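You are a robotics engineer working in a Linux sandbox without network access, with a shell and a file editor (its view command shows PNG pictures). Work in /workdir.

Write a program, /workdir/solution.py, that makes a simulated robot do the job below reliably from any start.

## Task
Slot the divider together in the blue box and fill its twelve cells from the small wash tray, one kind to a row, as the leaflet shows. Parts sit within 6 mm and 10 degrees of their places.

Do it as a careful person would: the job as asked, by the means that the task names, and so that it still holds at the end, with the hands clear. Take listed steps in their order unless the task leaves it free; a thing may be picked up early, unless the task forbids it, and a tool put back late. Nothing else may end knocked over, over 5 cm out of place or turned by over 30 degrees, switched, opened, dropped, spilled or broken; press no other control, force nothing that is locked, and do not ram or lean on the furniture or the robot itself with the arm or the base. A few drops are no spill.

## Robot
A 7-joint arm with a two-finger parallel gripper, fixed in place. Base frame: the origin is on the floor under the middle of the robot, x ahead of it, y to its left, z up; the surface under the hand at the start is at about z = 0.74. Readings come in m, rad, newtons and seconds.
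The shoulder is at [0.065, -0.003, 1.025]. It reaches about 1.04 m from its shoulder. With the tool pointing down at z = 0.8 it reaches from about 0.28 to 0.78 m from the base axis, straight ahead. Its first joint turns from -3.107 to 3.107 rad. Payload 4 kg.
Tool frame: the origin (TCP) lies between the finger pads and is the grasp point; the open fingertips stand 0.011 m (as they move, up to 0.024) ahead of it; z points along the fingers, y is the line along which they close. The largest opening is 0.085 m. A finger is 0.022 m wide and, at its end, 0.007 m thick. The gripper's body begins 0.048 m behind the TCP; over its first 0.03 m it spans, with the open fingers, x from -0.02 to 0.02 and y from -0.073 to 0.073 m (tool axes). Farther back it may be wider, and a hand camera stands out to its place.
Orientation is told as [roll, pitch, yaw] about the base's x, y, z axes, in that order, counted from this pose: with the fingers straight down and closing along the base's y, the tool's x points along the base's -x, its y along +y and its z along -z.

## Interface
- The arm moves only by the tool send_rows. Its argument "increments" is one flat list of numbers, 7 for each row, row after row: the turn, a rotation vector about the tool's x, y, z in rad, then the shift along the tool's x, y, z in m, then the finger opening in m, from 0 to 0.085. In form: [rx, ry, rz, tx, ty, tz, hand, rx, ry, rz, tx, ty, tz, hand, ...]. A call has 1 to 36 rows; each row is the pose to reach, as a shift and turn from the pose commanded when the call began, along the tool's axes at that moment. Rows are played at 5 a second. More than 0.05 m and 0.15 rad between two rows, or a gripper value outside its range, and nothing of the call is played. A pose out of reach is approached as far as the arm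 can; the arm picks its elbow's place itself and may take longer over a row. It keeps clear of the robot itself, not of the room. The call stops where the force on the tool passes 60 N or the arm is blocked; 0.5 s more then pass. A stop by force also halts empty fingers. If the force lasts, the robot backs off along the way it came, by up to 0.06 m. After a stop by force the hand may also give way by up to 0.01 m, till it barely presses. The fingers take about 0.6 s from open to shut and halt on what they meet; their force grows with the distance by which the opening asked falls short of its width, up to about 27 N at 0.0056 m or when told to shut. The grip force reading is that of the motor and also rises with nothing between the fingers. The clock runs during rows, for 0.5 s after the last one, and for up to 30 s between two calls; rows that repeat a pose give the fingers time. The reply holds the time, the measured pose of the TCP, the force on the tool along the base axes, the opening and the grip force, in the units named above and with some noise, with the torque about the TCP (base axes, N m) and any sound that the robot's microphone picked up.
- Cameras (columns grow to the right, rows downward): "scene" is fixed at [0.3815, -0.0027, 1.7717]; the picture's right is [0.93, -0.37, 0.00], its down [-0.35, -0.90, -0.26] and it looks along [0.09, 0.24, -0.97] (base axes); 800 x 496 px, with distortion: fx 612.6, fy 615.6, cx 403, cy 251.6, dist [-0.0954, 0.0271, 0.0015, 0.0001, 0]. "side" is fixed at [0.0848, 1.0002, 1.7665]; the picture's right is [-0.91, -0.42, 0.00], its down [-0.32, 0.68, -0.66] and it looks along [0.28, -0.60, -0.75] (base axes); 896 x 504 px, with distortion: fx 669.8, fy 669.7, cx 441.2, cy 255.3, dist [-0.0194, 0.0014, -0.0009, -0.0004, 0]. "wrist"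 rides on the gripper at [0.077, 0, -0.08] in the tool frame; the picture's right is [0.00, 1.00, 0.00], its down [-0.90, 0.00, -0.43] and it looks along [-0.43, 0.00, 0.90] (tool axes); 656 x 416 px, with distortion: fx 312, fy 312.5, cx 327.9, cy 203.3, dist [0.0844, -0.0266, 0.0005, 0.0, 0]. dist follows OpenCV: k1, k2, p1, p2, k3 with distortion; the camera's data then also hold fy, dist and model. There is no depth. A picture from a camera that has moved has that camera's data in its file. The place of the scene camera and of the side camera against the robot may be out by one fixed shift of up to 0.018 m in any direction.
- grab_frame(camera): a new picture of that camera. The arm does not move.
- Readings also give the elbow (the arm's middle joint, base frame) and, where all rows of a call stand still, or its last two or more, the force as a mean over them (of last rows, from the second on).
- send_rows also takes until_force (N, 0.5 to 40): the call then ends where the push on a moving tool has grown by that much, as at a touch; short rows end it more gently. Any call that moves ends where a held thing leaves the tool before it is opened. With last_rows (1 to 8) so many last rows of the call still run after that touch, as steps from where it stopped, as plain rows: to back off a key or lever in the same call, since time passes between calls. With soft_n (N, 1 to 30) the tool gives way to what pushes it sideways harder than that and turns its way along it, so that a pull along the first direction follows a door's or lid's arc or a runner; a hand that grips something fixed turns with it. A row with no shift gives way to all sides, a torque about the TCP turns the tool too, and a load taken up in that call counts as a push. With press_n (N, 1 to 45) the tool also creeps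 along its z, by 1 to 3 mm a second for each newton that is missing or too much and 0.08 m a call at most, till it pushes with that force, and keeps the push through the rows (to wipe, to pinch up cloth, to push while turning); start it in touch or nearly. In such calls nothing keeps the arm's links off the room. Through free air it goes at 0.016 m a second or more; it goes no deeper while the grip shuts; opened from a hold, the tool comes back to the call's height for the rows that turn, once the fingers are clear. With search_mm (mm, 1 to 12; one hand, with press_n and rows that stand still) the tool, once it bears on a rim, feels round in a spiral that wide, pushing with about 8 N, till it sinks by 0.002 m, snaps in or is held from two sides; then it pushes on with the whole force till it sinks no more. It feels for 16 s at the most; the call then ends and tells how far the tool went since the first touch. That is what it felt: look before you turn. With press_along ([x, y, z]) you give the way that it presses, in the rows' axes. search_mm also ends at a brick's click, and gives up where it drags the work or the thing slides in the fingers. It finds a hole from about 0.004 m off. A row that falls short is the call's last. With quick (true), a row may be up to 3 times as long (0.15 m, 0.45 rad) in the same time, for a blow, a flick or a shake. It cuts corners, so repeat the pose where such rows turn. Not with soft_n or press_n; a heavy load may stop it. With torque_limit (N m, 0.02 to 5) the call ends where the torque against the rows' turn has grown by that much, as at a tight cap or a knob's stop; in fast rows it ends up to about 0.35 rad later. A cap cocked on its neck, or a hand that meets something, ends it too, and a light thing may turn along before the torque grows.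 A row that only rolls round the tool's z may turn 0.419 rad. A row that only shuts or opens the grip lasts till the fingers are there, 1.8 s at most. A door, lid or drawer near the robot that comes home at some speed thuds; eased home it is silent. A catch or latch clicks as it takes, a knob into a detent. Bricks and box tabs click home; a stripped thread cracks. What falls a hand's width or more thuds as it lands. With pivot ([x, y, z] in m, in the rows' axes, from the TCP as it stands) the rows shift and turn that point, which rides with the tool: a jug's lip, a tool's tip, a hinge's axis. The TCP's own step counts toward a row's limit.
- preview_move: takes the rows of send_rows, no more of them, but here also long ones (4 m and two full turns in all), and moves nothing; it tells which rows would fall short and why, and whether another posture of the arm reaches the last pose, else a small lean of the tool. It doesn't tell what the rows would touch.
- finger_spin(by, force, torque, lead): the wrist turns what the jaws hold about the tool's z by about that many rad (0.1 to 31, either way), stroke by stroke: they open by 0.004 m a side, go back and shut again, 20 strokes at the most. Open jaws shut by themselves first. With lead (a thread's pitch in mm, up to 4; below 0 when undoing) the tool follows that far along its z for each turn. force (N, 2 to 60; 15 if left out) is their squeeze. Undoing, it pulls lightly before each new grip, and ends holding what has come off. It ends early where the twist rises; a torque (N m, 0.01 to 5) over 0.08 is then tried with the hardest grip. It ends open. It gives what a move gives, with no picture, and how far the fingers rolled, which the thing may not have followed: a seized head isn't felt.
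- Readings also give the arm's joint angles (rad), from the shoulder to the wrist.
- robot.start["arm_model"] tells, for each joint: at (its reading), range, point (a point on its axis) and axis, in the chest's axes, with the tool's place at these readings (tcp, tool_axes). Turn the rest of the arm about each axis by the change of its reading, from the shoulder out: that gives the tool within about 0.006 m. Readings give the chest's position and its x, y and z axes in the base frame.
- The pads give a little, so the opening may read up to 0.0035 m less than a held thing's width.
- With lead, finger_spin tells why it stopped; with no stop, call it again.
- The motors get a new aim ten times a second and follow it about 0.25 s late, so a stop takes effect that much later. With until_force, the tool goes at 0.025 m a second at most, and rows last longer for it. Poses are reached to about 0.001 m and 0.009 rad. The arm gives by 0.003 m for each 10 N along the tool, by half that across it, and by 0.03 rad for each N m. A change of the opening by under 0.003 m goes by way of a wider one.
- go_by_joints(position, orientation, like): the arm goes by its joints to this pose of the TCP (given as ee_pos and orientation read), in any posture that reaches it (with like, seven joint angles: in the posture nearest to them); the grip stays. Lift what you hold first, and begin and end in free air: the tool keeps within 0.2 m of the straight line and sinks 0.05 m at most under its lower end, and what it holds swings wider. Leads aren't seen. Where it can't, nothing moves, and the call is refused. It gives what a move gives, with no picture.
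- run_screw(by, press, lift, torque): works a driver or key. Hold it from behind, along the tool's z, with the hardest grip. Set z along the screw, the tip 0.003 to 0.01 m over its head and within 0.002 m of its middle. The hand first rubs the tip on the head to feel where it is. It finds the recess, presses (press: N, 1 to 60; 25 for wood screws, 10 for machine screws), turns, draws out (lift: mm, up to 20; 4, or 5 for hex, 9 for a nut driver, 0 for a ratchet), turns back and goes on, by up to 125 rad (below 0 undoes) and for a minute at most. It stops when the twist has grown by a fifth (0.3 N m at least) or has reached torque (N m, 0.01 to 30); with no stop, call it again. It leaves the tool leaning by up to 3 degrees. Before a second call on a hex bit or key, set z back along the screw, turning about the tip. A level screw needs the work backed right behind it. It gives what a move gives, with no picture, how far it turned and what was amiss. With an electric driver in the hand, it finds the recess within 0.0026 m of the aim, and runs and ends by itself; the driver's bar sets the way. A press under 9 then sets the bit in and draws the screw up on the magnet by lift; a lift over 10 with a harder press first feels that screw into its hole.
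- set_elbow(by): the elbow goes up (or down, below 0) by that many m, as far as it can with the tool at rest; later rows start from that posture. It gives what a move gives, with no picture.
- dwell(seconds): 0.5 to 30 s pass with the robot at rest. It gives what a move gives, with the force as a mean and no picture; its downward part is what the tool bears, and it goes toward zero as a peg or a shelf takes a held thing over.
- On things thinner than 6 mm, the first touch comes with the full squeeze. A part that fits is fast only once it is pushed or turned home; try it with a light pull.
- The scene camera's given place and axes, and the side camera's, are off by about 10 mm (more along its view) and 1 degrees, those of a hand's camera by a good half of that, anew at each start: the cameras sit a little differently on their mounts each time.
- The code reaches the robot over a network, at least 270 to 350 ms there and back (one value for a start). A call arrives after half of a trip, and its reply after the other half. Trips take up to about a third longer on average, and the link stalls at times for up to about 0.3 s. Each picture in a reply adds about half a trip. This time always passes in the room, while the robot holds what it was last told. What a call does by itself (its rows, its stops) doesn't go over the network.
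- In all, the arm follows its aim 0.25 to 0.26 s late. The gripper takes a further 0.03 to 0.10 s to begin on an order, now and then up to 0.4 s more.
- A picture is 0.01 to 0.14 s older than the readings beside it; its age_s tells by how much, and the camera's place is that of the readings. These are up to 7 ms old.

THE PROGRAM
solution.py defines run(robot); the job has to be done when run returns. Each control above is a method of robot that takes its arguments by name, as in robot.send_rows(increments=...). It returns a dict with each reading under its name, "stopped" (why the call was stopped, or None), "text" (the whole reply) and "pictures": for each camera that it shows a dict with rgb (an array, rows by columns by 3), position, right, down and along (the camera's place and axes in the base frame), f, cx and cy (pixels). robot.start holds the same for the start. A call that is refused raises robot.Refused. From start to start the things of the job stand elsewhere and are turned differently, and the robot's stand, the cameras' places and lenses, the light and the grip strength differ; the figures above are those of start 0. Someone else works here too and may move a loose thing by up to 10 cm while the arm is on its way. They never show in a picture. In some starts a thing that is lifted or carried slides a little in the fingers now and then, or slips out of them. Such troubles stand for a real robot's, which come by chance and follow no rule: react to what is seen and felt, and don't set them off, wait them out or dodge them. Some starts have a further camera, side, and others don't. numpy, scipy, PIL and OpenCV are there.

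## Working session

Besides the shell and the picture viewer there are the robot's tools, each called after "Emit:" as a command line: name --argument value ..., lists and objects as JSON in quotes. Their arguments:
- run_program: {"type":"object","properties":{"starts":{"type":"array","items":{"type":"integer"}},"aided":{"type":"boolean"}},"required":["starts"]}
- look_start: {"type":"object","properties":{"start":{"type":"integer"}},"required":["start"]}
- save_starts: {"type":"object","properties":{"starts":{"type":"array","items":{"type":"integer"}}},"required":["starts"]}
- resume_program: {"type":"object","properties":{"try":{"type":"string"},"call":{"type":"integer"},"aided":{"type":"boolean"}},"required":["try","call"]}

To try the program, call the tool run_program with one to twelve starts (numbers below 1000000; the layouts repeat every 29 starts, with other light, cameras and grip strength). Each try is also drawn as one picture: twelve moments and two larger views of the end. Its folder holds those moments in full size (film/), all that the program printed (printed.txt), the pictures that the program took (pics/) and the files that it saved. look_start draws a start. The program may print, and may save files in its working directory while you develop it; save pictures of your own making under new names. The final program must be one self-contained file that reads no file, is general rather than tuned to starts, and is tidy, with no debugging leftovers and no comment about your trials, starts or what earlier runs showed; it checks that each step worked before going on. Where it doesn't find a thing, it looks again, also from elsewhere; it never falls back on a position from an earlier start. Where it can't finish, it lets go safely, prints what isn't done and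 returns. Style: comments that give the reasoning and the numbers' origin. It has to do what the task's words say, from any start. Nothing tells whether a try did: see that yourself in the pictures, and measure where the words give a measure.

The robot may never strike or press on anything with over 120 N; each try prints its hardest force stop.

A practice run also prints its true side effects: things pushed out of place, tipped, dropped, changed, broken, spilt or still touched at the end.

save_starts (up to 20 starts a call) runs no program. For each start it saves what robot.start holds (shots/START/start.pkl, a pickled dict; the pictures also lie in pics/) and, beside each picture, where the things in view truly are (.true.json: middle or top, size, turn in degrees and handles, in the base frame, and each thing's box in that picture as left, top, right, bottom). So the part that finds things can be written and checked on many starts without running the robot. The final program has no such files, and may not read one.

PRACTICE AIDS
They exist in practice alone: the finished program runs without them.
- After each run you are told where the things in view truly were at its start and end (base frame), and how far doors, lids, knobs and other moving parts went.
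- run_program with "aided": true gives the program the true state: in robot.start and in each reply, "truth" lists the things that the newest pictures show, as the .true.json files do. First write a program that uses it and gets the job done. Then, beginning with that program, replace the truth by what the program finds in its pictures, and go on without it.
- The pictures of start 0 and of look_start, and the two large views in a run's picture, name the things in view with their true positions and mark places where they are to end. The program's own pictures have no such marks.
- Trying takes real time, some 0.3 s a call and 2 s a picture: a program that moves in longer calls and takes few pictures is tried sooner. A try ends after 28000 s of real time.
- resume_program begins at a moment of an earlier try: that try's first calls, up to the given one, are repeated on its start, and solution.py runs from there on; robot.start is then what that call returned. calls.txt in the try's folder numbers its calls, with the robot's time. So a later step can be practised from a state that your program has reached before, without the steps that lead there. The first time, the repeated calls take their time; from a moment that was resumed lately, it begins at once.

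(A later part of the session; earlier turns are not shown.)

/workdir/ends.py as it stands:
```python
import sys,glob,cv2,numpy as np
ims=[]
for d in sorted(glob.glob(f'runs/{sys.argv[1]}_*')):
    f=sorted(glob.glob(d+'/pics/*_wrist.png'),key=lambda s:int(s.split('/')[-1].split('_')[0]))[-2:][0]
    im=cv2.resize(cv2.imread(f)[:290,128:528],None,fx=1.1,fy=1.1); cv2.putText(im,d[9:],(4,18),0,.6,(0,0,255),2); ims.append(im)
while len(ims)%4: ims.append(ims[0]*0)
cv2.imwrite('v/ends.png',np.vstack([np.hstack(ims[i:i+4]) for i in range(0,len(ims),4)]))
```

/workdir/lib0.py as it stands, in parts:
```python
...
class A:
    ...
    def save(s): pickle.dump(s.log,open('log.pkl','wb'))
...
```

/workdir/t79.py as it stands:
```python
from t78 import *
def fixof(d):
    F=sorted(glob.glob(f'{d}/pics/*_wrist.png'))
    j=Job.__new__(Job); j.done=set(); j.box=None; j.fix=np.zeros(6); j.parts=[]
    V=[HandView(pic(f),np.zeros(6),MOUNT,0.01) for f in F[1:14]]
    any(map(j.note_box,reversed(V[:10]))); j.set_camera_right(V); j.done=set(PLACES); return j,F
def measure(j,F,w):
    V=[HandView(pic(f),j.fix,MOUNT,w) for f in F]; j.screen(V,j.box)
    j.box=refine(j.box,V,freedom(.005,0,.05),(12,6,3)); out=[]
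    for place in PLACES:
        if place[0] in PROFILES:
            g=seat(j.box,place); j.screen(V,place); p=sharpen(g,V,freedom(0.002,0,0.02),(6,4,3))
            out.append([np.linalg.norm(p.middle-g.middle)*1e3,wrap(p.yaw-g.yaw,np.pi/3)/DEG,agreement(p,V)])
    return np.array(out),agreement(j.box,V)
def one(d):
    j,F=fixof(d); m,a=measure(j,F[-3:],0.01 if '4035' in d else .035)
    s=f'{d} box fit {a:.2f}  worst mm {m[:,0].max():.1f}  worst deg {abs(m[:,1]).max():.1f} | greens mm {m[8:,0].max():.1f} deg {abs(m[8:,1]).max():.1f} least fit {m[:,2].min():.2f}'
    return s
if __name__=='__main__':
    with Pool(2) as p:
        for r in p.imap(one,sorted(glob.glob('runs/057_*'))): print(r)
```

View /workdir/v/ends.png

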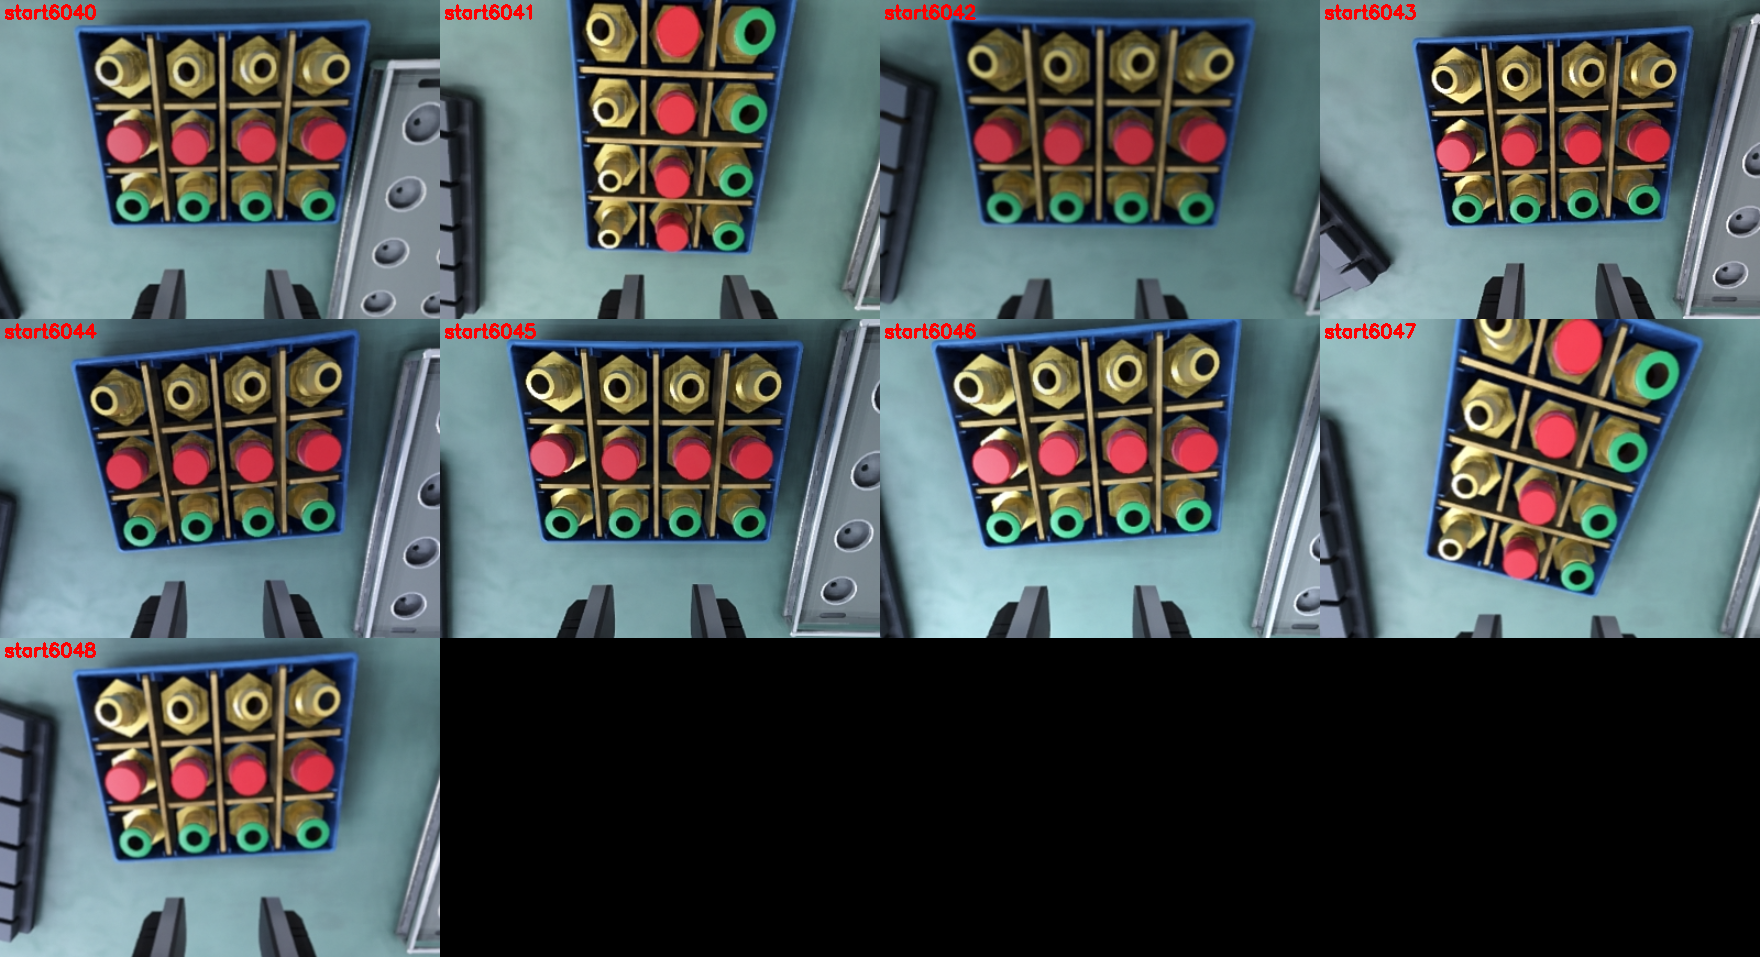

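Emit:
run_program --starts '[6049,6050,6051,6052,6053,6054,6055,6056,6057]'

```text
start 6049: the program ran to its end; ended at 872 s after 442 calls; force stops 0; side effects: none; picture: runs/058_start6049/film.png
truly, at the start (base frame, m): blue divider box middle [0.539, 0.425, 0.763], turned -45.0 degrees; long divider strip middle [0.391, 0.543, 0.771], turned -63.0 degrees; long divider strip middle [0.357, 0.526, 0.771], turned -63.0 degrees; short divider strip middle [0.324, 0.509, 0.771], turned -63.0 degrees; short divider strip middle [0.29, 0.492, 0.771], turned -63.0 degrees; short divider strip middle [0.256, 0.474, 0.771], turned -63.0 degrees; brass hose tail middle [0.865, 0.264, 0.77], turned 180.0 degrees; brass hose tail middle [0.746, 0.089, 0.77], turned 97.0 degrees; brass hose tail middle [0.487, 0.266, 0.77], turned 139.0 degrees; brass hose tail middle [0.583, 0.192, 0.776], turned 164.0 degrees; red capped nipple middle [0.628, 0.055, 0.769], turned 109.0 degrees; red capped nipple middle [0.572, 0.285, 0.769], turned 28.0 degrees; red capped nipple middle [0.659, 0.269, 0.775], turned 146.0 degrees; red capped nipple middle [0.794, 0.331, 0.769], turned -39.0 degrees; green collared coupling middle [0.7, 0.004, 0.768], turned -106.0 degrees; green collared coupling middle [0.541, 0.133, 0.768], turned -65.0 degrees
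truly, at the end (base frame, m): blue divider box middle [0.537, 0.424, 0.763], turned -45.0 degrees; long divider strip middle [0.552, 0.439, 0.765], turned 135.0 degrees; long divider strip middle [0.522, 0.409, 0.765], turned 135.0 degrees; short divider strip middle [0.566, 0.395, 0.765], turned -135.0 degrees; short divider strip middle [0.536, 0.424, 0.765], turned -135.0 degrees; short divider strip middle [0.507, 0.454, 0.765], turned -135.0 degrees; brass hose tail middle [0.611, 0.41, 0.776], turned 135.0 degrees; brass hose tail middle [0.523, 0.499, 0.776], turned 134.0 degrees; brass hose tail middle [0.582, 0.44, 0.776], turned 135.0 degrees; brass hose tail middle [0.553, 0.468, 0.776], turned -166.0 degrees; red capped nipple middle [0.521, 0.438, 0.775], turned 140.0 degrees; red capped nipple middle [0.551, 0.409, 0.775], turned 75.0 degrees; red capped nipple middle [0.58, 0.38, 0.775], turned 135.0 degrees; red capped nipple middle [0.493, 0.468, 0.775], turned 15.0 degrees; green collared coupling middle [0.551, 0.351, 0.774], turned 75.0 degrees; green collared coupling middle [0.494, 0.41, 0.774], turned -46.0 degrees
a short strip is not where it was; looking again
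The divider and all twelve fittings were seen in their places.

start 6050: the program ran to its end; ended at 838 s after 434 calls; force stops 0; side effects: none; picture: runs/058_start6050/film.png
truly, at the start (base frame, m): blue divider box middle [0.53, 0.274, 0.763], turned -147.0 degrees; long divider strip middle [0.364, 0.481, 0.771], turned -48.0 degrees; long divider strip middle [0.336, 0.456, 0.771], turned -48.0 degrees; short divider strip middle [0.308, 0.43, 0.771], turned -48.0 degrees; short divider strip middle [0.28, 0.405, 0.771], turned -48.0 degrees; short divider strip middle [0.252, 0.379, 0.771], turned -48.0 degrees; brass hose tail middle [0.754, -0.009, 0.77], turned -162.0 degrees; brass hose tail middle [0.351, 0.265, 0.77], turned 87.0 degrees; brass hose tail middle [0.7, 0.086, 0.776], turned 141.0 degrees; brass hose tail middle [0.342, 0.178, 0.77], turned -165.0 degrees; red capped nipple middle [0.405, 0.144, 0.769], turned -38.0 degrees; red capped nipple middle [0.7, 0.163, 0.775], turned 150.0 degrees; red capped nipple middle [0.77, 0.072, 0.769], turned 13.0 degrees; red capped nipple middle [0.465, 0.102, 0.769], turned 52.0 degrees; green collared coupling middle [0.895, 0.173, 0.768], turned 125.0 degrees; green collared coupling middle [0.8, 0.213, 0.768], turned -101.0 degrees
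truly, at the end (base frame, m): blue divider box middle [0.527, 0.273, 0.763], turned -147.0 degrees; long divider strip middle [0.538, 0.256, 0.765], turned -147.0 degrees; long divider strip middle [0.515, 0.291, 0.765], turned -147.0 degrees; short divider strip middle [0.562, 0.297, 0.765], turned 123.0 degrees; short divider strip middle [0.527, 0.274, 0.765], turned 123.0 degrees; short divider strip middle [0.492, 0.25, 0.765], turned 123.0 degrees; brass hose tail middle [0.567, 0.249, 0.776], turned 152.0 degrees; brass hose tail middle [0.531, 0.226, 0.776], turned 94.0 degrees; brass hose tail middle [0.603, 0.272, 0.776], turned 154.0 degrees; brass hose tail middle [0.496, 0.204, 0.776], turned -148.0 degrees; red capped nipple middle [0.542, 0.285, 0.775], turned -26.0 degrees; red capped nipple middle [0.472, 0.238, 0.775], turned 153.0 degrees; red capped nipple middle [0.579, 0.307, 0.775], turned 33.0 degrees; red capped nipple middle [0.509, 0.261, 0.775], turned 92.0 degrees; green collared coupling middle [0.485, 0.297, 0.774], turned 93.0 degrees; green collared coupling middle [0.556, 0.342, 0.774], turned -87.0 degrees
The divider and all twelve fittings were seen in their places.

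start 6051: the program ran to its end; ended at 981 s after 495 calls; force stops 0; side effects: none; picture: runs/058_start6051/film.png
truly, at the start (base frame, m): blue divider box middle [0.598, 0.396, 0.763], turned -43.0 degrees; long divider strip middle [0.439, 0.608, 0.771], turned -35.0 degrees; long divider strip middle [0.417, 0.577, 0.771], turned -35.0 degrees; short divider strip middle [0.395, 0.546, 0.771], turned -35.0 degrees; short divider strip middle [0.374, 0.515, 0.771], turned -35.0 degrees; short divider strip middle [0.352, 0.483, 0.771], turned -35.0 degrees; brass hose tail middle [0.507, 0.186, 0.77], turned -59.0 degrees; brass hose tail middle [0.656, 0.195, 0.776], turned 157.0 degrees; brass hose tail middle [0.576, 0.219, 0.77], turned 131.0 degrees; brass hose tail middle [0.506, 0.27, 0.77], turned 62.0 degrees; red capped nipple middle [0.649, 0.024, 0.769], turned -1.0 degrees; red capped nipple middle [0.91, 0.327, 0.769], turned 65.0 degrees; red capped nipple middle [0.722, 0.343, 0.769], turned -169.0 degrees; red capped nipple middle [0.863, 0.103, 0.769], turned 92.0 degrees; green collared coupling middle [0.732, 0.012, 0.768], turned -55.0 degrees; green collared coupling middle [0.733, 0.272, 0.774], turned 160.0 degrees
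truly, at the end (base frame, m): blue divider box middle [0.598, 0.397, 0.763], turned -43.0 degrees; long divider strip middle [0.612, 0.412, 0.765], turned -43.0 degrees; long divider strip middle [0.583, 0.381, 0.765], turned 137.0 degrees; short divider strip middle [0.628, 0.368, 0.765], turned -133.0 degrees; short divider strip middle [0.597, 0.397, 0.765], turned -133.0 degrees; short divider strip middle [0.567, 0.425, 0.765], turned -133.0 degrees; brass hose tail middle [0.609, 0.442, 0.776], turned -42.0 degrees; brass hose tail middle [0.58, 0.472, 0.776], turned -163.0 degrees; brass hose tail middle [0.672, 0.385, 0.776], turned 137.0 degrees; brass hose tail middle [0.64, 0.413, 0.776], turned 79.0 degrees; red capped nipple middle [0.582, 0.412, 0.775], turned 17.0 degrees; red capped nipple middle [0.643, 0.353, 0.775], turned 76.0 degrees; red capped nipple middle [0.613, 0.381, 0.775], turned -164.0 degrees; red capped nipple middle [0.552, 0.439, 0.775], turned 77.0 degrees; green collared coupling middle [0.521, 0.41, 0.774], turned -42.0 degrees; green collared coupling middle [0.616, 0.324, 0.774], turned 137.0 degrees
the fingers missed a green coupling; looking again
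The divider and all twelve fittings were seen in their places.

start 6052: the program ran to its end; ended at 822 s after 424 calls; force stops 0; side effects: none; picture: runs/058_start6052/film.png
truly, at the start (base frame, m): blue divider box middle [0.534, 0.386, 0.763], turned -50.0 degrees; long divider strip middle [0.399, 0.562, 0.771], turned -31.0 degrees; long divider strip middle [0.38, 0.53, 0.771], turned -31.0 degrees; short divider strip middle [0.36, 0.497, 0.771], turned -31.0 degrees; short divider strip middle [0.341, 0.464, 0.771], turned -31.0 degrees; short divider strip middle [0.322, 0.432, 0.771], turned -31.0 degrees; brass hose tail middle [0.801, 0.305, 0.77], turned -134.0 degrees; brass hose tail middle [0.33, 0.304, 0.77], turned 66.0 degrees; brass hose tail middle [0.777, 0.097, 0.77], turned 101.0 degrees; brass hose tail middle [0.444, 0.319, 0.77], turned -173.0 degrees; red capped nipple middle [0.497, 0.123, 0.769], turned -58.0 degrees; red capped nipple middle [0.7, 0.233, 0.775], turned 150.0 degrees; red capped nipple middle [0.875, 0.227, 0.769], turned 102.0 degrees; red capped nipple middle [0.543, 0.075, 0.769], turned 108.0 degrees; green collared coupling middle [0.58, 0.041, 0.768], turned -42.0 degrees; green collared coupling middle [0.4, 0.228, 0.768], turned -144.0 degrees
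truly, at the end (base frame, m): blue divider box middle [0.534, 0.385, 0.763], turned -50.0 degrees; long divider strip middle [0.55, 0.398, 0.765], turned 130.0 degrees; long divider strip middle [0.518, 0.371, 0.765], turned -50.0 degrees; short divider strip middle [0.561, 0.353, 0.765], turned 40.0 degrees; short divider strip middle [0.507, 0.417, 0.765], turned 40.0 degrees; short divider strip middle [0.535, 0.385, 0.765], turned 40.0 degrees; brass hose tail middle [0.526, 0.461, 0.776], turned -111.0 degrees; brass hose tail middle [0.581, 0.396, 0.776], turned 8.0 degrees; brass hose tail middle [0.607, 0.365, 0.776], turned -109.0 degrees; brass hose tail middle [0.552, 0.428, 0.776], turned -170.0 degrees; red capped nipple middle [0.547, 0.367, 0.775], turned -49.0 degrees; red capped nipple middle [0.574, 0.337, 0.775], turned 130.0 degrees; red capped nipple middle [0.493, 0.434, 0.775], turned 71.0 degrees; red capped nipple middle [0.52, 0.4, 0.775], turned -171.0 degrees; green collared coupling middle [0.462, 0.407, 0.774], turned -50.0 degrees; green collared coupling middle [0.516, 0.343, 0.774], turned -110.0 degrees
The divider and all twelve fittings were seen in their places.

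start 6053: the program ran to its end; ended at 940 s after 471 calls; force stops 0; side effects: none; picture: runs/058_start6053/film.png
truly, at the start (base frame, m): blue divider box middle [0.432, 0.483, 0.763], turned 150.0 degrees; long divider strip middle [0.326, 0.649, 0.771], turned -68.0 degrees; long divider strip middle [0.291, 0.635, 0.771], turned -68.0 degrees; short divider strip middle [0.256, 0.621, 0.771], turned -68.0 degrees; short divider strip middle [0.22, 0.607, 0.771], turned -68.0 degrees; short divider strip middle [0.185, 0.593, 0.771], turned -68.0 degrees; brass hose tail middle [0.359, 0.348, 0.77], turned 38.0 degrees; brass hose tail middle [0.317, 0.388, 0.77], turned -51.0 degrees; brass hose tail middle [0.665, 0.263, 0.776], turned 141.0 degrees; brass hose tail middle [0.686, 0.2, 0.77], turned 137.0 degrees; red capped nipple middle [0.424, 0.24, 0.769], turned 44.0 degrees; red capped nipple middle [0.828, 0.318, 0.769], turned -173.0 degrees; red capped nipple middle [0.481, 0.208, 0.769], turned -46.0 degrees; red capped nipple middle [0.778, 0.386, 0.769], turned 162.0 degrees; green collared coupling middle [0.745, 0.173, 0.768], turned -135.0 degrees; green collared coupling middle [0.627, 0.378, 0.774], turned 160.0 degrees
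truly, at the end (base frame, m): blue divider box middle [0.43, 0.482, 0.763], turned 150.0 degrees; long divider strip middle [0.44, 0.5, 0.765], turned 150.0 degrees; long divider strip middle [0.42, 0.464, 0.765], turned 150.0 degrees; short divider strip middle [0.466, 0.461, 0.765], turned -120.0 degrees; short divider strip middle [0.43, 0.482, 0.765], turned -120.0 degrees; short divider strip middle [0.393, 0.503, 0.765], turned -120.0 degrees; brass hose tail middle [0.468, 0.507, 0.776], turned 31.0 degrees; brass hose tail middle [0.432, 0.529, 0.776], turned -31.0 degrees; brass hose tail middle [0.505, 0.488, 0.776], turned 150.0 degrees; brass hose tail middle [0.397, 0.549, 0.776], turned -150.0 degrees; red capped nipple middle [0.414, 0.491, 0.775], turned 89.0 degrees; red capped nipple middle [0.376, 0.514, 0.775], turned 151.0 degrees; red capped nipple middle [0.448, 0.472, 0.775], turned -30.0 degrees; red capped nipple middle [0.484, 0.451, 0.775], turned 149.0 degrees; green collared coupling middle [0.354, 0.478, 0.774], turned -90.0 degrees; green collared coupling middle [0.465, 0.416, 0.774], turned 150.0 degrees
a short strip is not where it was; looking again
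The divider and all twelve fittings were seen in their places.

start 6054: the program ran to its end; ended at 828 s after 415 calls; force stops 0; side effects: none; picture: runs/058_start6054/film.png
truly, at the start (base frame, m): blue divider box middle [0.36, 0.373, 0.763], turned -37.0 degrees; long divider strip middle [0.301, 0.595, 0.771], turned -44.0 degrees; long divider strip middle [0.275, 0.568, 0.771], turned -44.0 degrees; short divider strip middle [0.248, 0.54, 0.771], turned -44.0 degrees; short divider strip middle [0.222, 0.513, 0.771], turned -44.0 degrees; short divider strip middle [0.195, 0.486, 0.771], turned -44.0 degrees; brass hose tail middle [0.771, 0.156, 0.77], turned 25.0 degrees; brass hose tail middle [0.47, 0.256, 0.77], turned 105.0 degrees; brass hose tail middle [0.509, 0.321, 0.77], turned 173.0 degrees; brass hose tail middle [0.469, 0.476, 0.77], turned 31.0 degrees; red capped nipple middle [0.701, 0.088, 0.769], turned -28.0 degrees; red capped nipple middle [0.779, 0.425, 0.769], turned -114.0 degrees; red capped nipple middle [0.581, 0.365, 0.769], turned 141.0 degrees; red capped nipple middle [0.518, 0.415, 0.769], turned -34.0 degrees; green collared coupling middle [0.607, 0.015, 0.768], turned -76.0 degrees; green collared coupling middle [0.323, 0.258, 0.768], turned -125.0 degrees
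truly, at the end (base frame, m): blue divider box middle [0.359, 0.374, 0.763], turned -37.0 degrees; long divider strip middle [0.371, 0.39, 0.765], turned 143.0 degrees; long divider strip middle [0.346, 0.357, 0.765], turned 143.0 degrees; short divider strip middle [0.392, 0.349, 0.765], turned -127.0 degrees; short divider strip middle [0.325, 0.399, 0.765], turned -127.0 degrees; short divider strip middle [0.358, 0.374, 0.765], turned -127.0 degrees; brass hose tail middle [0.332, 0.444, 0.776], turned -97.0 degrees; brass hose tail middle [0.366, 0.419, 0.776], turned 143.0 degrees; brass hose tail middle [0.401, 0.393, 0.776], turned -157.0 degrees; brass hose tail middle [0.433, 0.37, 0.776], turned 24.0 degrees; red capped nipple middle [0.306, 0.412, 0.775], turned -157.0 degrees; red capped nipple middle [0.409, 0.336, 0.775], turned 144.0 degrees; red capped nipple middle [0.375, 0.359, 0.775], turned -162.0 degrees; red capped nipple middle [0.341, 0.385, 0.775], turned 23.0 degrees; green collared coupling middle [0.384, 0.302, 0.774], turned -157.0 degrees; green collared coupling middle [0.317, 0.353, 0.774], turned -97.0 degrees
The divider and all twelve fittings were seen in their places.

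start 6055: the program ran to its end; ended at 1759 s after 835 calls; force stops 0; side effects: none; picture: runs/058_start6055/film.png
truly, at the start (base frame, m): blue divider box middle [0.544, 0.385, 0.763], turned -50.0 degrees; long divider strip middle [0.354, 0.548, 0.771], turned -44.0 degrees; long divider strip middle [0.328, 0.521, 0.771], turned -44.0 degrees; short divider strip middle [0.302, 0.493, 0.771], turned -44.0 degrees; short divider strip middle [0.275, 0.465, 0.771], turned -44.0 degrees; short divider strip middle [0.249, 0.438, 0.771], turned -44.0 degrees; brass hose tail middle [0.78, 0.081, 0.77], turned 50.0 degrees; brass hose tail middle [0.372, 0.401, 0.77], turned -153.0 degrees; brass hose tail middle [0.424, 0.271, 0.77], turned -47.0 degrees; brass hose tail middle [0.703, 0.036, 0.77], turned 16.0 degrees; red capped nipple middle [0.656, -0.046, 0.769], turned 160.0 degrees; red capped nipple middle [0.81, 0.151, 0.769], turned -135.0 degrees; red capped nipple middle [0.324, 0.365, 0.769], turned 179.0 degrees; red capped nipple middle [0.532, 0.061, 0.769], turned -116.0 degrees; green collared coupling middle [0.501, 0.116, 0.768], turned -22.0 degrees; green collared coupling middle [0.83, 0.318, 0.768], turned -62.0 degrees
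truly, at the end (base frame, m): blue divider box middle [0.541, 0.385, 0.763], turned -49.0 degrees; long divider strip middle [0.557, 0.398, 0.765], turned 131.0 degrees; long divider strip middle [0.525, 0.371, 0.765], turned 131.0 degrees; short divider strip middle [0.513, 0.416, 0.765], turned -139.0 degrees; short divider strip middle [0.568, 0.353, 0.765], turned 41.0 degrees; short divider strip middle [0.541, 0.385, 0.765], turned -139.0 degrees; brass hose tail middle [0.532, 0.46, 0.776], turned 71.0 degrees; brass hose tail middle [0.587, 0.396, 0.776], turned -169.0 degrees; brass hose tail middle [0.559, 0.428, 0.776], turned -49.0 degrees; brass hose tail middle [0.614, 0.365, 0.776], turned -169.0 degrees; red capped nipple middle [0.499, 0.434, 0.775], turned -43.0 degrees; red capped nipple middle [0.58, 0.338, 0.775], turned 11.0 degrees; red capped nipple middle [0.553, 0.368, 0.775], turned 132.0 degrees; red capped nipple middle [0.527, 0.398, 0.775], turned -49.0 degrees; green collared coupling middle [0.495, 0.372, 0.774], turned 10.0 degrees; green collared coupling middle [0.469, 0.406, 0.774], turned -172.0 degrees
a short strip wedges in the box; looking again
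a short strip is not where it was; looking again
a short strip cannot be set down there; looking again
a short strip is not where it was; looking again
a hose tail slipped from the fingers; looking again
a hose tail slipped from the fingers; looking again
the fingers missed a red nipple; looking again
The divider and all twelve fittings were seen in their places.

start 6056: the program ran to its end; ended at 868 s after 440 calls; force stops 0; side effects: none; picture: runs/058_start6056/film.png
truly, at the start (base frame, m): blue divider box middle [0.526, 0.374, 0.763], turned -39.0 degrees; long divider strip middle [0.392, 0.554, 0.771], turned -36.0 degrees; long divider strip middle [0.37, 0.523, 0.771], turned -36.0 degrees; short divider strip middle [0.348, 0.492, 0.771], turned -36.0 degrees; short divider strip middle [0.325, 0.461, 0.771], turned -36.0 degrees; short divider strip middle [0.303, 0.431, 0.771], turned -36.0 degrees; brass hose tail middle [0.612, -0.007, 0.77], turned 135.0 degrees; brass hose tail middle [0.436, 0.218, 0.77], turned -25.0 degrees; brass hose tail middle [0.874, 0.174, 0.77], turned 9.0 degrees; brass hose tail middle [0.384, 0.335, 0.77], turned 116.0 degrees; red capped nipple middle [0.544, 0.051, 0.769], turned 46.0 degrees; red capped nipple middle [0.503, 0.239, 0.769], turned -52.0 degrees; red capped nipple middle [0.659, 0.198, 0.775], turned 146.0 degrees; red capped nipple middle [0.823, 0.331, 0.769], turned 22.0 degrees; green collared coupling middle [0.502, 0.099, 0.768], turned -57.0 degrees; green collared coupling middle [0.697, 0.236, 0.774], turned 160.0 degrees
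truly, at the end (base frame, m): blue divider box middle [0.522, 0.375, 0.763], turned -39.0 degrees; long divider strip middle [0.535, 0.391, 0.765], turned 141.0 degrees; long divider strip middle [0.509, 0.359, 0.765], turned 141.0 degrees; short divider strip middle [0.555, 0.349, 0.765], turned -129.0 degrees; short divider strip middle [0.522, 0.375, 0.765], turned -129.0 degrees; short divider strip middle [0.489, 0.401, 0.765], turned -129.0 degrees; brass hose tail middle [0.566, 0.394, 0.776], turned -159.0 degrees; brass hose tail middle [0.532, 0.42, 0.776], turned 20.0 degrees; brass hose tail middle [0.5, 0.447, 0.776], turned 81.0 degrees; brass hose tail middle [0.597, 0.367, 0.776], turned 81.0 degrees; red capped nipple middle [0.538, 0.362, 0.775], turned 80.0 degrees; red capped nipple middle [0.505, 0.387, 0.775], turned -40.0 degrees; red capped nipple middle [0.571, 0.334, 0.775], turned 143.0 degrees; red capped nipple middle [0.473, 0.413, 0.775], turned -99.0 degrees; green collared coupling middle [0.479, 0.356, 0.774], turned -40.0 degrees; green collared coupling middle [0.511, 0.329, 0.774], turned -159.0 degrees
The divider and all twelve fittings were seen in their places.

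start 6057: the program ran to its end; ended at 901 s after 442 calls; force stops 0; side effects: none; picture: runs/058_start6057/film.png
truly, at the start (base frame, m): blue divider box middle [0.404, 0.427, 0.763], turned -41.0 degrees; long divider strip middle [0.244, 0.573, 0.771], turned -73.0 degrees; long divider strip middle [0.208, 0.561, 0.771], turned -73.0 degrees; short divider strip middle [0.171, 0.55, 0.771], turned -73.0 degrees; short divider strip middle [0.135, 0.538, 0.771], turned -73.0 degrees; short divider strip middle [0.099, 0.527, 0.771], turned -73.0 degrees; brass hose tail middle [0.36, 0.245, 0.77], turned -158.0 degrees; brass hose tail middle [0.183, 0.355, 0.77], turned -126.0 degrees; brass hose tail middle [0.76, 0.254, 0.77], turned -63.0 degrees; brass hose tail middle [0.555, 0.036, 0.77], turned 136.0 degrees; red capped nipple middle [0.23, 0.387, 0.769], turned -110.0 degrees; red capped nipple middle [0.556, 0.229, 0.775], turned 52.0 degrees; red capped nipple middle [0.448, 0.287, 0.769], turned 118.0 degrees; red capped nipple middle [0.694, 0.267, 0.769], turned 59.0 degrees; green collared coupling middle [0.666, 0.152, 0.768], turned 18.0 degrees; green collared coupling middle [0.383, 0.159, 0.768], turned 108.0 degrees
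truly, at the end (base frame, m): blue divider box middle [0.402, 0.429, 0.763], turned -41.0 degrees; long divider strip middle [0.415, 0.445, 0.765], turned -41.0 degrees; long divider strip middle [0.387, 0.413, 0.765], turned -41.0 degrees; short divider strip middle [0.369, 0.456, 0.765], turned -131.0 degrees; short divider strip middle [0.433, 0.402, 0.765], turned -131.0 degrees; short divider strip middle [0.401, 0.428, 0.765], turned -131.0 degrees; brass hose tail middle [0.381, 0.501, 0.776], turned -161.0 degrees; brass hose tail middle [0.445, 0.448, 0.776], turned -101.0 degrees; brass hose tail middle [0.413, 0.475, 0.776], turned 20.0 degrees; brass hose tail middle [0.476, 0.422, 0.776], turned -41.0 degrees; red capped nipple middle [0.417, 0.415, 0.775], turned -161.0 degrees; red capped nipple middle [0.45, 0.387, 0.775], turned 140.0 degrees; red capped nipple middle [0.385, 0.442, 0.775], turned 139.0 degrees; red capped nipple middle [0.354, 0.469, 0.775], turned 139.0 degrees; green collared coupling middle [0.421, 0.358, 0.774], turned -100.0 degrees; green collared coupling middle [0.359, 0.411, 0.774], turned 139.0 degrees
the fingers missed a red nipple; looking again
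The divider and all twelve fittings were seen in their places.
```

```bash
cd /workdir && md5sum solution.py && python ends.py 058; sed -i 's/runs\/0[0-9][0-9]_\*/runs\/058_*/' t79.py; ./py t79.py; for d in runs/056_* runs/057_* runs/058_*; do sed "s|^|$(basename $d): |" $d/printed.txt | grep -v "were seen in their places"; done
```

```text
c442811acd73a64bfc98d9dd2b2f41dd  solution.py
runs/058_start6049 box fit 0.97  worst mm 2.2  worst deg 5.7 | greens mm 1.8 deg 3.3 least fit 0.72
runs/058_start6050 box fit 0.97  worst mm 2.3  worst deg 3.1 | greens mm 2.2 deg 2.0 least fit 0.66
runs/058_start6051 box fit 0.97  worst mm 2.1  worst deg 2.0 | greens mm 2.1 deg 2.0 least fit 0.69
runs/058_start6052 box fit 0.96  worst mm 1.5  worst deg 2.0 | greens mm 1.1 deg 1.3 least fit 0.65
runs/058_start6053 box fit 0.98  worst mm 2.1  worst deg 6.2 | greens mm 2.1 deg 6.2 least fit 0.70
runs/058_start6054 box fit 0.93  worst mm 2.0  worst deg 4.8 | greens mm 1.7 deg 0.9 least fit 0.70
runs/058_start6055 box fit 0.97  worst mm 2.9  worst deg 5.5 | greens mm 1.3 deg 1.7 least fit 0.66
runs/058_start6056 box fit 0.97  worst mm 1.2  worst deg 3.6 | greens mm 1.2 deg 2.8 least fit 0.75
runs/058_start6057 box fit 0.92  worst mm 3.0  worst deg 1.9 | greens mm 3.0 deg 1.9 least fit 0.67
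056_start6032: a short strip slipped from the fingers; looking again
056_start6032: the fingers missed a green coupling; looking again
056_start6033: the fingers missed a green coupling; looking again
056_start6034: a hose tail slipped from the fingers; looking again
056_start6034: a red nipple slipped from the fingers; looking again
056_start6036: a part does not sit as it should; looking again
056_start6038: the fingers missed a red nipple; looking again
056_start6058: the fingers missed a red nipple; looking again
057_start6048: a hose tail slipped from the fingers; looking again
057_start6048: the fingers missed a green coupling; looking again
057_start6048: a green coupling slipped from the fingers; looking again
058_start6049: a short strip is not where it was; looking again
058_start6051: the fingers missed a green coupling; looking again
058_start6053: a short strip is not where it was; looking again
058_start6055: a short strip wedges in the box; looking again
058_start6055: a short strip is not where it was; looking again
058_start6055: a short strip cannot be set down there; looking again
058_start6055: a short strip is not where it was; looking again
058_start6055: a hose tail slipped from the fingers; looking again
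058_start6055: a hose tail slipped from the fingers; looking again
058_start6055: the fingers missed a red nipple; looking again
058_start6057: the fingers missed a red nipple; looking again
```

View /workdir/runs/058_start6055/film.png

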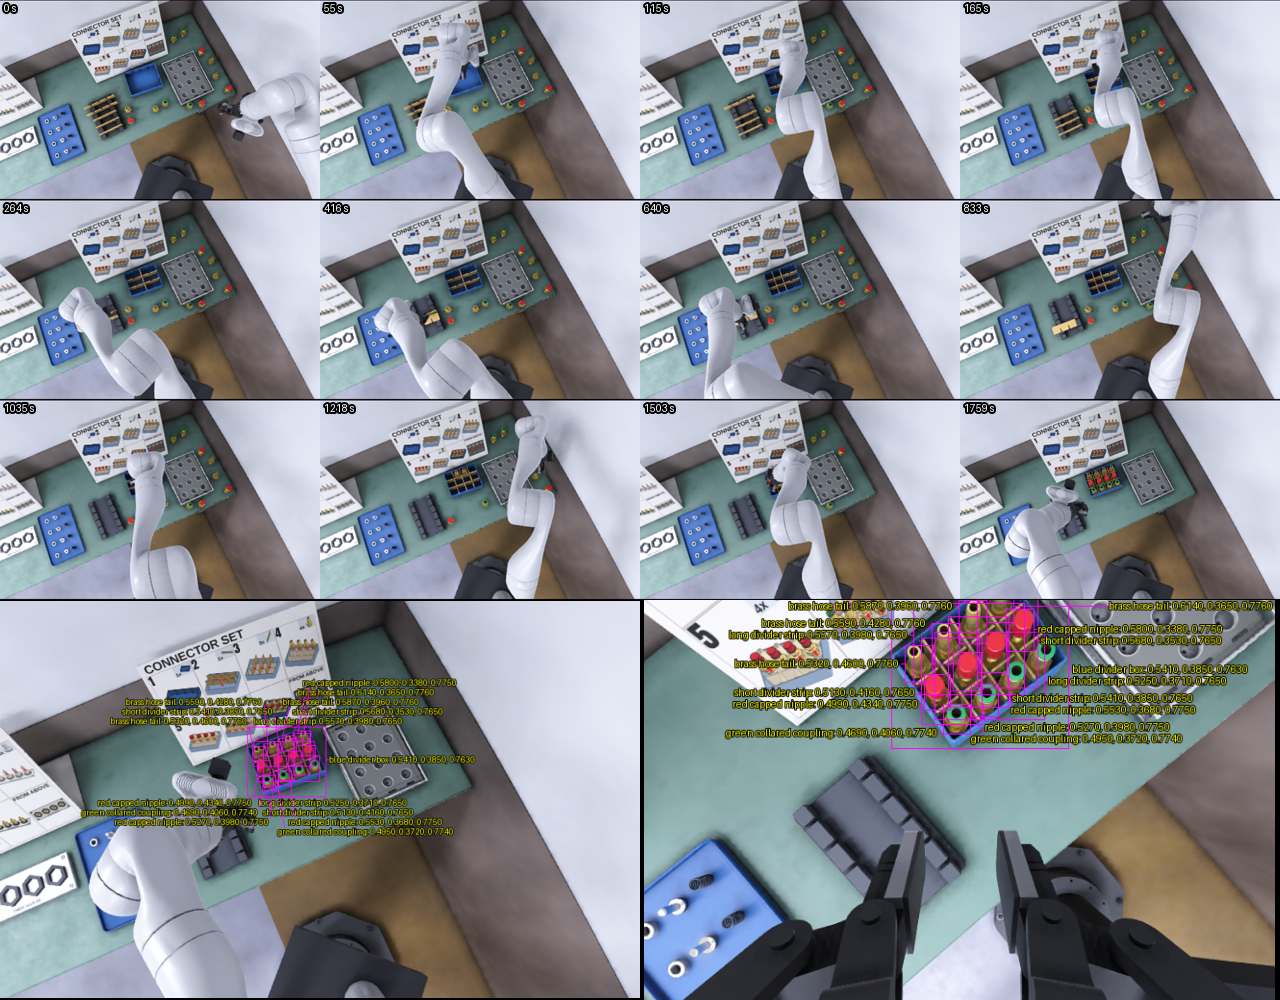

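View /workdir/v/ends.png

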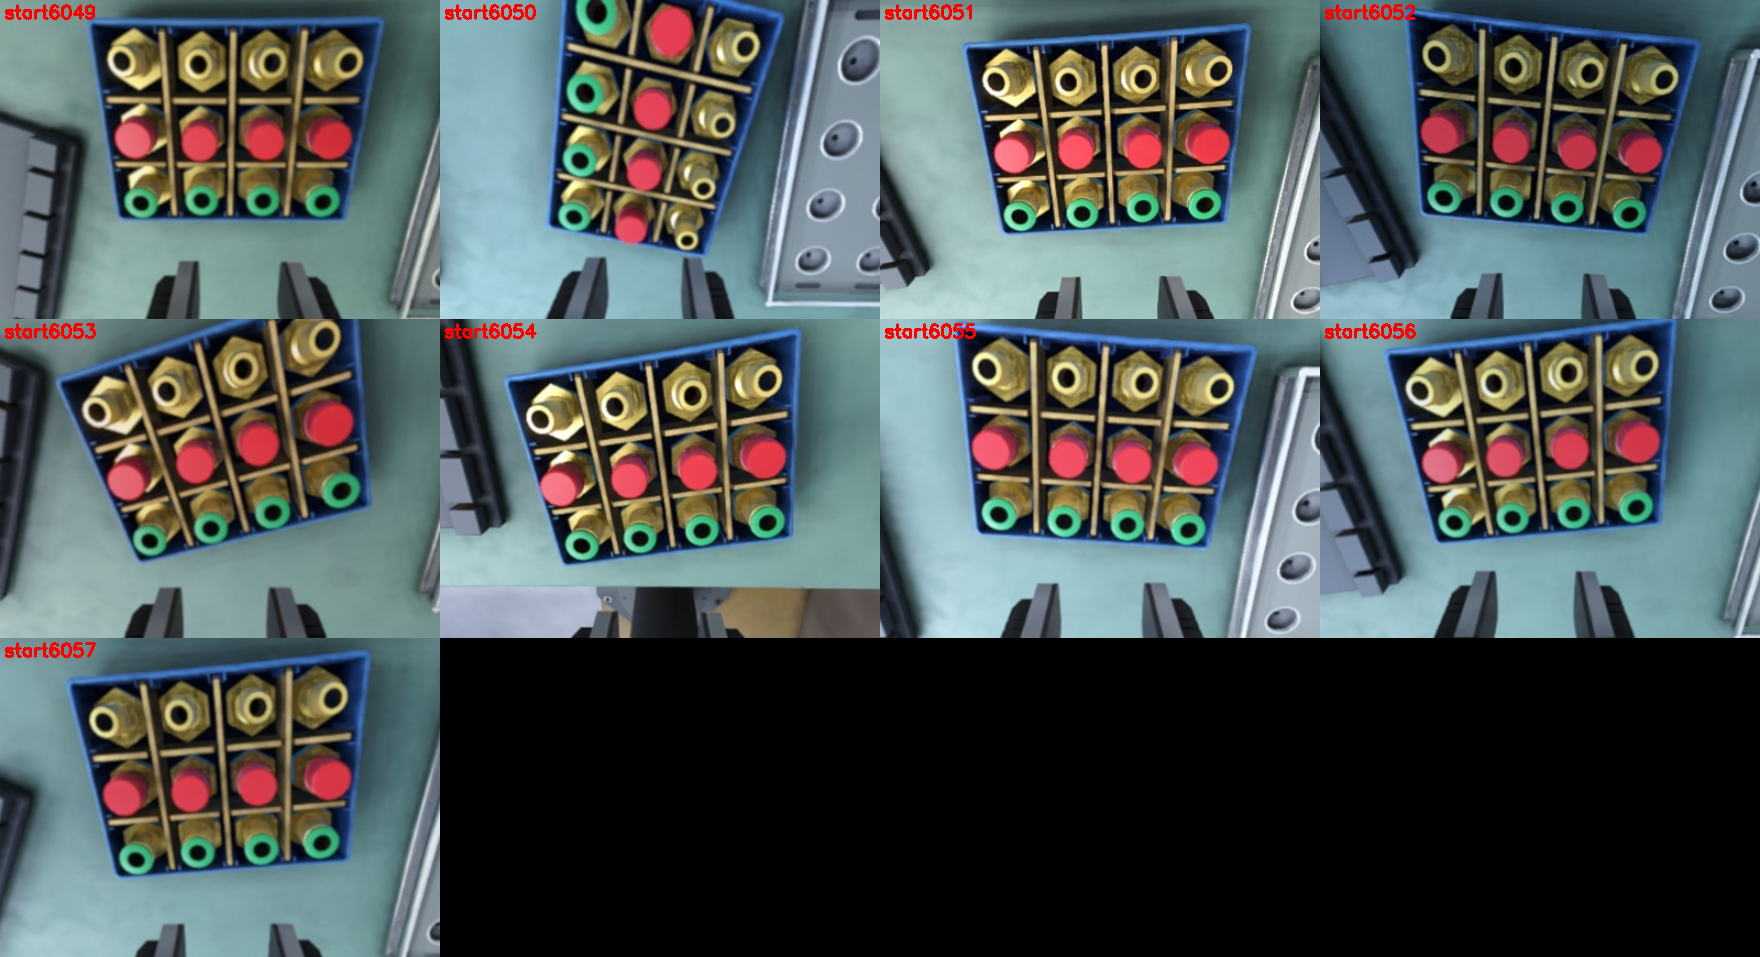

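```bash
cd /workdir && ls runs/058_start6055 && ls runs/058_start6055/pics | grep -v json | wc -l && ls runs/058_start6055/pics | grep -v json | head -150 | tr '\n' ' ' && echo && sed -n 95,175p runs/058_start6055/calls.txt | cut -c1-200
```

```text
calls.txt
film
film.png
pics
printed.txt
solution.py
212
000_scene.png 000_side.png 000_wrist.png 001_scene.png 009_wrist.png 012_wrist.png 014_wrist.png 017_wrist.png 022_wrist.png 024_wrist.png 027_wrist.png 029_wrist.png 032_wrist.png 034_wrist.png 038_wrist.png 041_wrist.png 043_wrist.png 046_wrist.png 048_wrist.png 061_wrist.png 075_wrist.png 078_wrist.png 080_wrist.png 092_wrist.png 104_wrist.png 107_wrist.png 109_wrist.png 119_wrist.png 131_wrist.png 134_wrist.png 136_wrist.png 146_wrist.png 167_wrist.png 169_wrist.png 171_wrist.png 174_wrist.png 176_wrist.png 178_wrist.png 180_wrist.png 182_wrist.png 185_wrist.png 187_wrist.png 189_wrist.png 191_wrist.png 193_wrist.png 196_wrist.png 198_wrist.png 201_wrist.png 203_wrist.png 206_wrist.png 210_wrist.png 212_wrist.png 215_wrist.png 225_wrist.png 228_wrist.png 231_wrist.png 234_wrist.png 236_wrist.png 240_wrist.png 243_wrist.png 245_wrist.png 248_wrist.png 254_wrist.png 256_wrist.png 258_wrist.png 260_wrist.png 262_wrist.png 265_wrist.png 267_wrist.png 270_wrist.png 272_wrist.png 274_wrist.png 276_wrist.png 278_wrist.png 281_wrist.png 284_wrist.png 287_wrist.png 290_wrist.png 292_wrist.png 294_wrist.png 304_wrist.png 315_wrist.png 318_wrist.png 321_wrist.png 324_wrist.png 357_wrist.png 359_wrist.png 361_wrist.png 363_wrist.png 366_wrist.png 369_wrist.png 371_wrist.png 373_wrist.png 375_wrist.png 378_wrist.png 380_wrist.png 382_wrist.png 384_wrist.png 387_wrist.png 389_wrist.png 393_wrist.png 402_wrist.png 404_wrist.png 408_wrist.png 414_wrist.png 416_wrist.png 418_wrist.png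 420_wrist.png 423_wrist.png 425_wrist.png 427_wrist.png 429_wrist.png 432_wrist.png 434_wrist.png 436_wrist.png 438_wrist.png 440_wrist.png 443_wrist.png 445_wrist.png 448_wrist.png 468_wrist.png 470_wrist.png 474_wrist.png 476_wrist.png 478_wrist.png 488_wrist.png 499_wrist.png 502_wrist.png 509_wrist.png 520_wrist.png 522_wrist.png 532_wrist.png 541_wrist.png 543_wrist.png 553_wrist.png 555_wrist.png 557_wrist.png 559_wrist.png 562_wrist.png 564_wrist.png 566_wrist.png 568_wrist.png 570_wrist.png 572_wrist.png 574_wrist.png 576_wrist.png 578_wrist.png 580_wrist.png 582_wrist.png 584_wrist.png 
95 199.5 s send_rows
96 199.8 s grab_frame
97 201.5 s send_rows
98 203.2 s send_rows
99 205.4 s send_rows
100 206.7 s send_rows
101 212.5 s send_rows
102 214.7 s send_rows
103 216.6 s send_rows
104 218.3 s send_rows
105 219.7 s send_rows
106 220.1 s grab_frame
107 224.3 s send_rows
108 224.6 s grab_frame
109 226.8 s send_rows
110 227.2 s grab_frame
111 229.2 s send_rows
112 230.6 s send_rows
113 233.3 s send_rows
114 234.3 s send_rows
115 236.4 s send_rows
116 238.5 s send_rows
117 240.2 s send_rows
118 243.9 s send_rows
119 244.3 s grab_frame
120 246.2 s send_rows
121 247.8 s send_rows
122 249.9 s send_rows
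123 255.3 s send_rows
124 256.9 s send_rows
125 258.5 s send_rows
126 260.0 s send_rows
127 263.7 s send_rows
128 265.3 s send_rows
129 268.2 s send_rows
130 269.6 s send_rows
131 271.3 s send_rows
132 273.2 s send_rows
133 275.0 s send_rows
134 276.5 s send_rows
135 278.1 s send_rows
136 284.3 s send_rows
137 284.6 s grab_frame
138 288.5 s send_rows
139 288.8 s grab_frame
140 291.3 s send_rows
141 291.7 s grab_frame
142 294.6 s send_rows
143 294.9 s grab_frame
144 298.8 s send_rows
145 299.2 s grab_frame
146 301.9 s send_rows
147 302.3 s grab_frame
148 304.7 s send_rows
149 305.2 s grab_frame
150 307.4 s send_rows
151 307.8 s grab_frame
152 310.6 s send_rows
153 311.0 s grab_frame
154 312.7 s send_rows
155 313.1 s grab_frame
156 317.4 s send_rows
157 317.8 s grab_frame
158 321.5 s send_rows
159 321.9 s grab_frame
160 325.6 s send_rows
161 326.0 s grab_frame
162 329.2 s send_rows
163 329.6 s grab_frame
164 332.9 s send_rows
165 333.3 s grab_frame
166 352.8 s send_rows
167 353.1 s grab_frame
168 357.2 s send_rows
169 357.6 s grab_frame
170 361.7 s send_rows
171 364.1 s set_elbow
172 364.5 s grab_frame
173 372.3 s send_rows
174 374.7 s set_elbow
175 375.1 s grab_frame
```

```bash
cd /workdir && python - <<'E'
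from PIL import Image, ImageDraw
d='runs/058_start6055/pics/'
names=['131','134','136','146','167','169','171','206','210','215','225','228','245','248','254','292']
W,H=440,279
im=Image.new('RGB',(W*4,H*4))
for i,n in enumerate(names):
    p=Image.open(d+n+'_wrist.png').convert('RGB').resize((W,H))
    ImageDraw.Draw(p).text((4,4),n,fill=(255,0,0))
    im.paste(p,((i%4)*W,(i//4)*H))
im.save('v/s6055.png')
E
grep -n "wedges in the box\|is not where it was\|cannot be set down there" solution.py
```

```text
1786:        raise Trouble("the box is not where it was")
1824:            raise Trouble(f"a {part.kind} is not where it was")
1837:            raise Trouble(f"a {part.kind} is not where it was")
1935:            raise Trouble(f"a {goal.kind} cannot be set down there")
1965:                raise Trouble(f"a {part.kind} wedges in the box")
```

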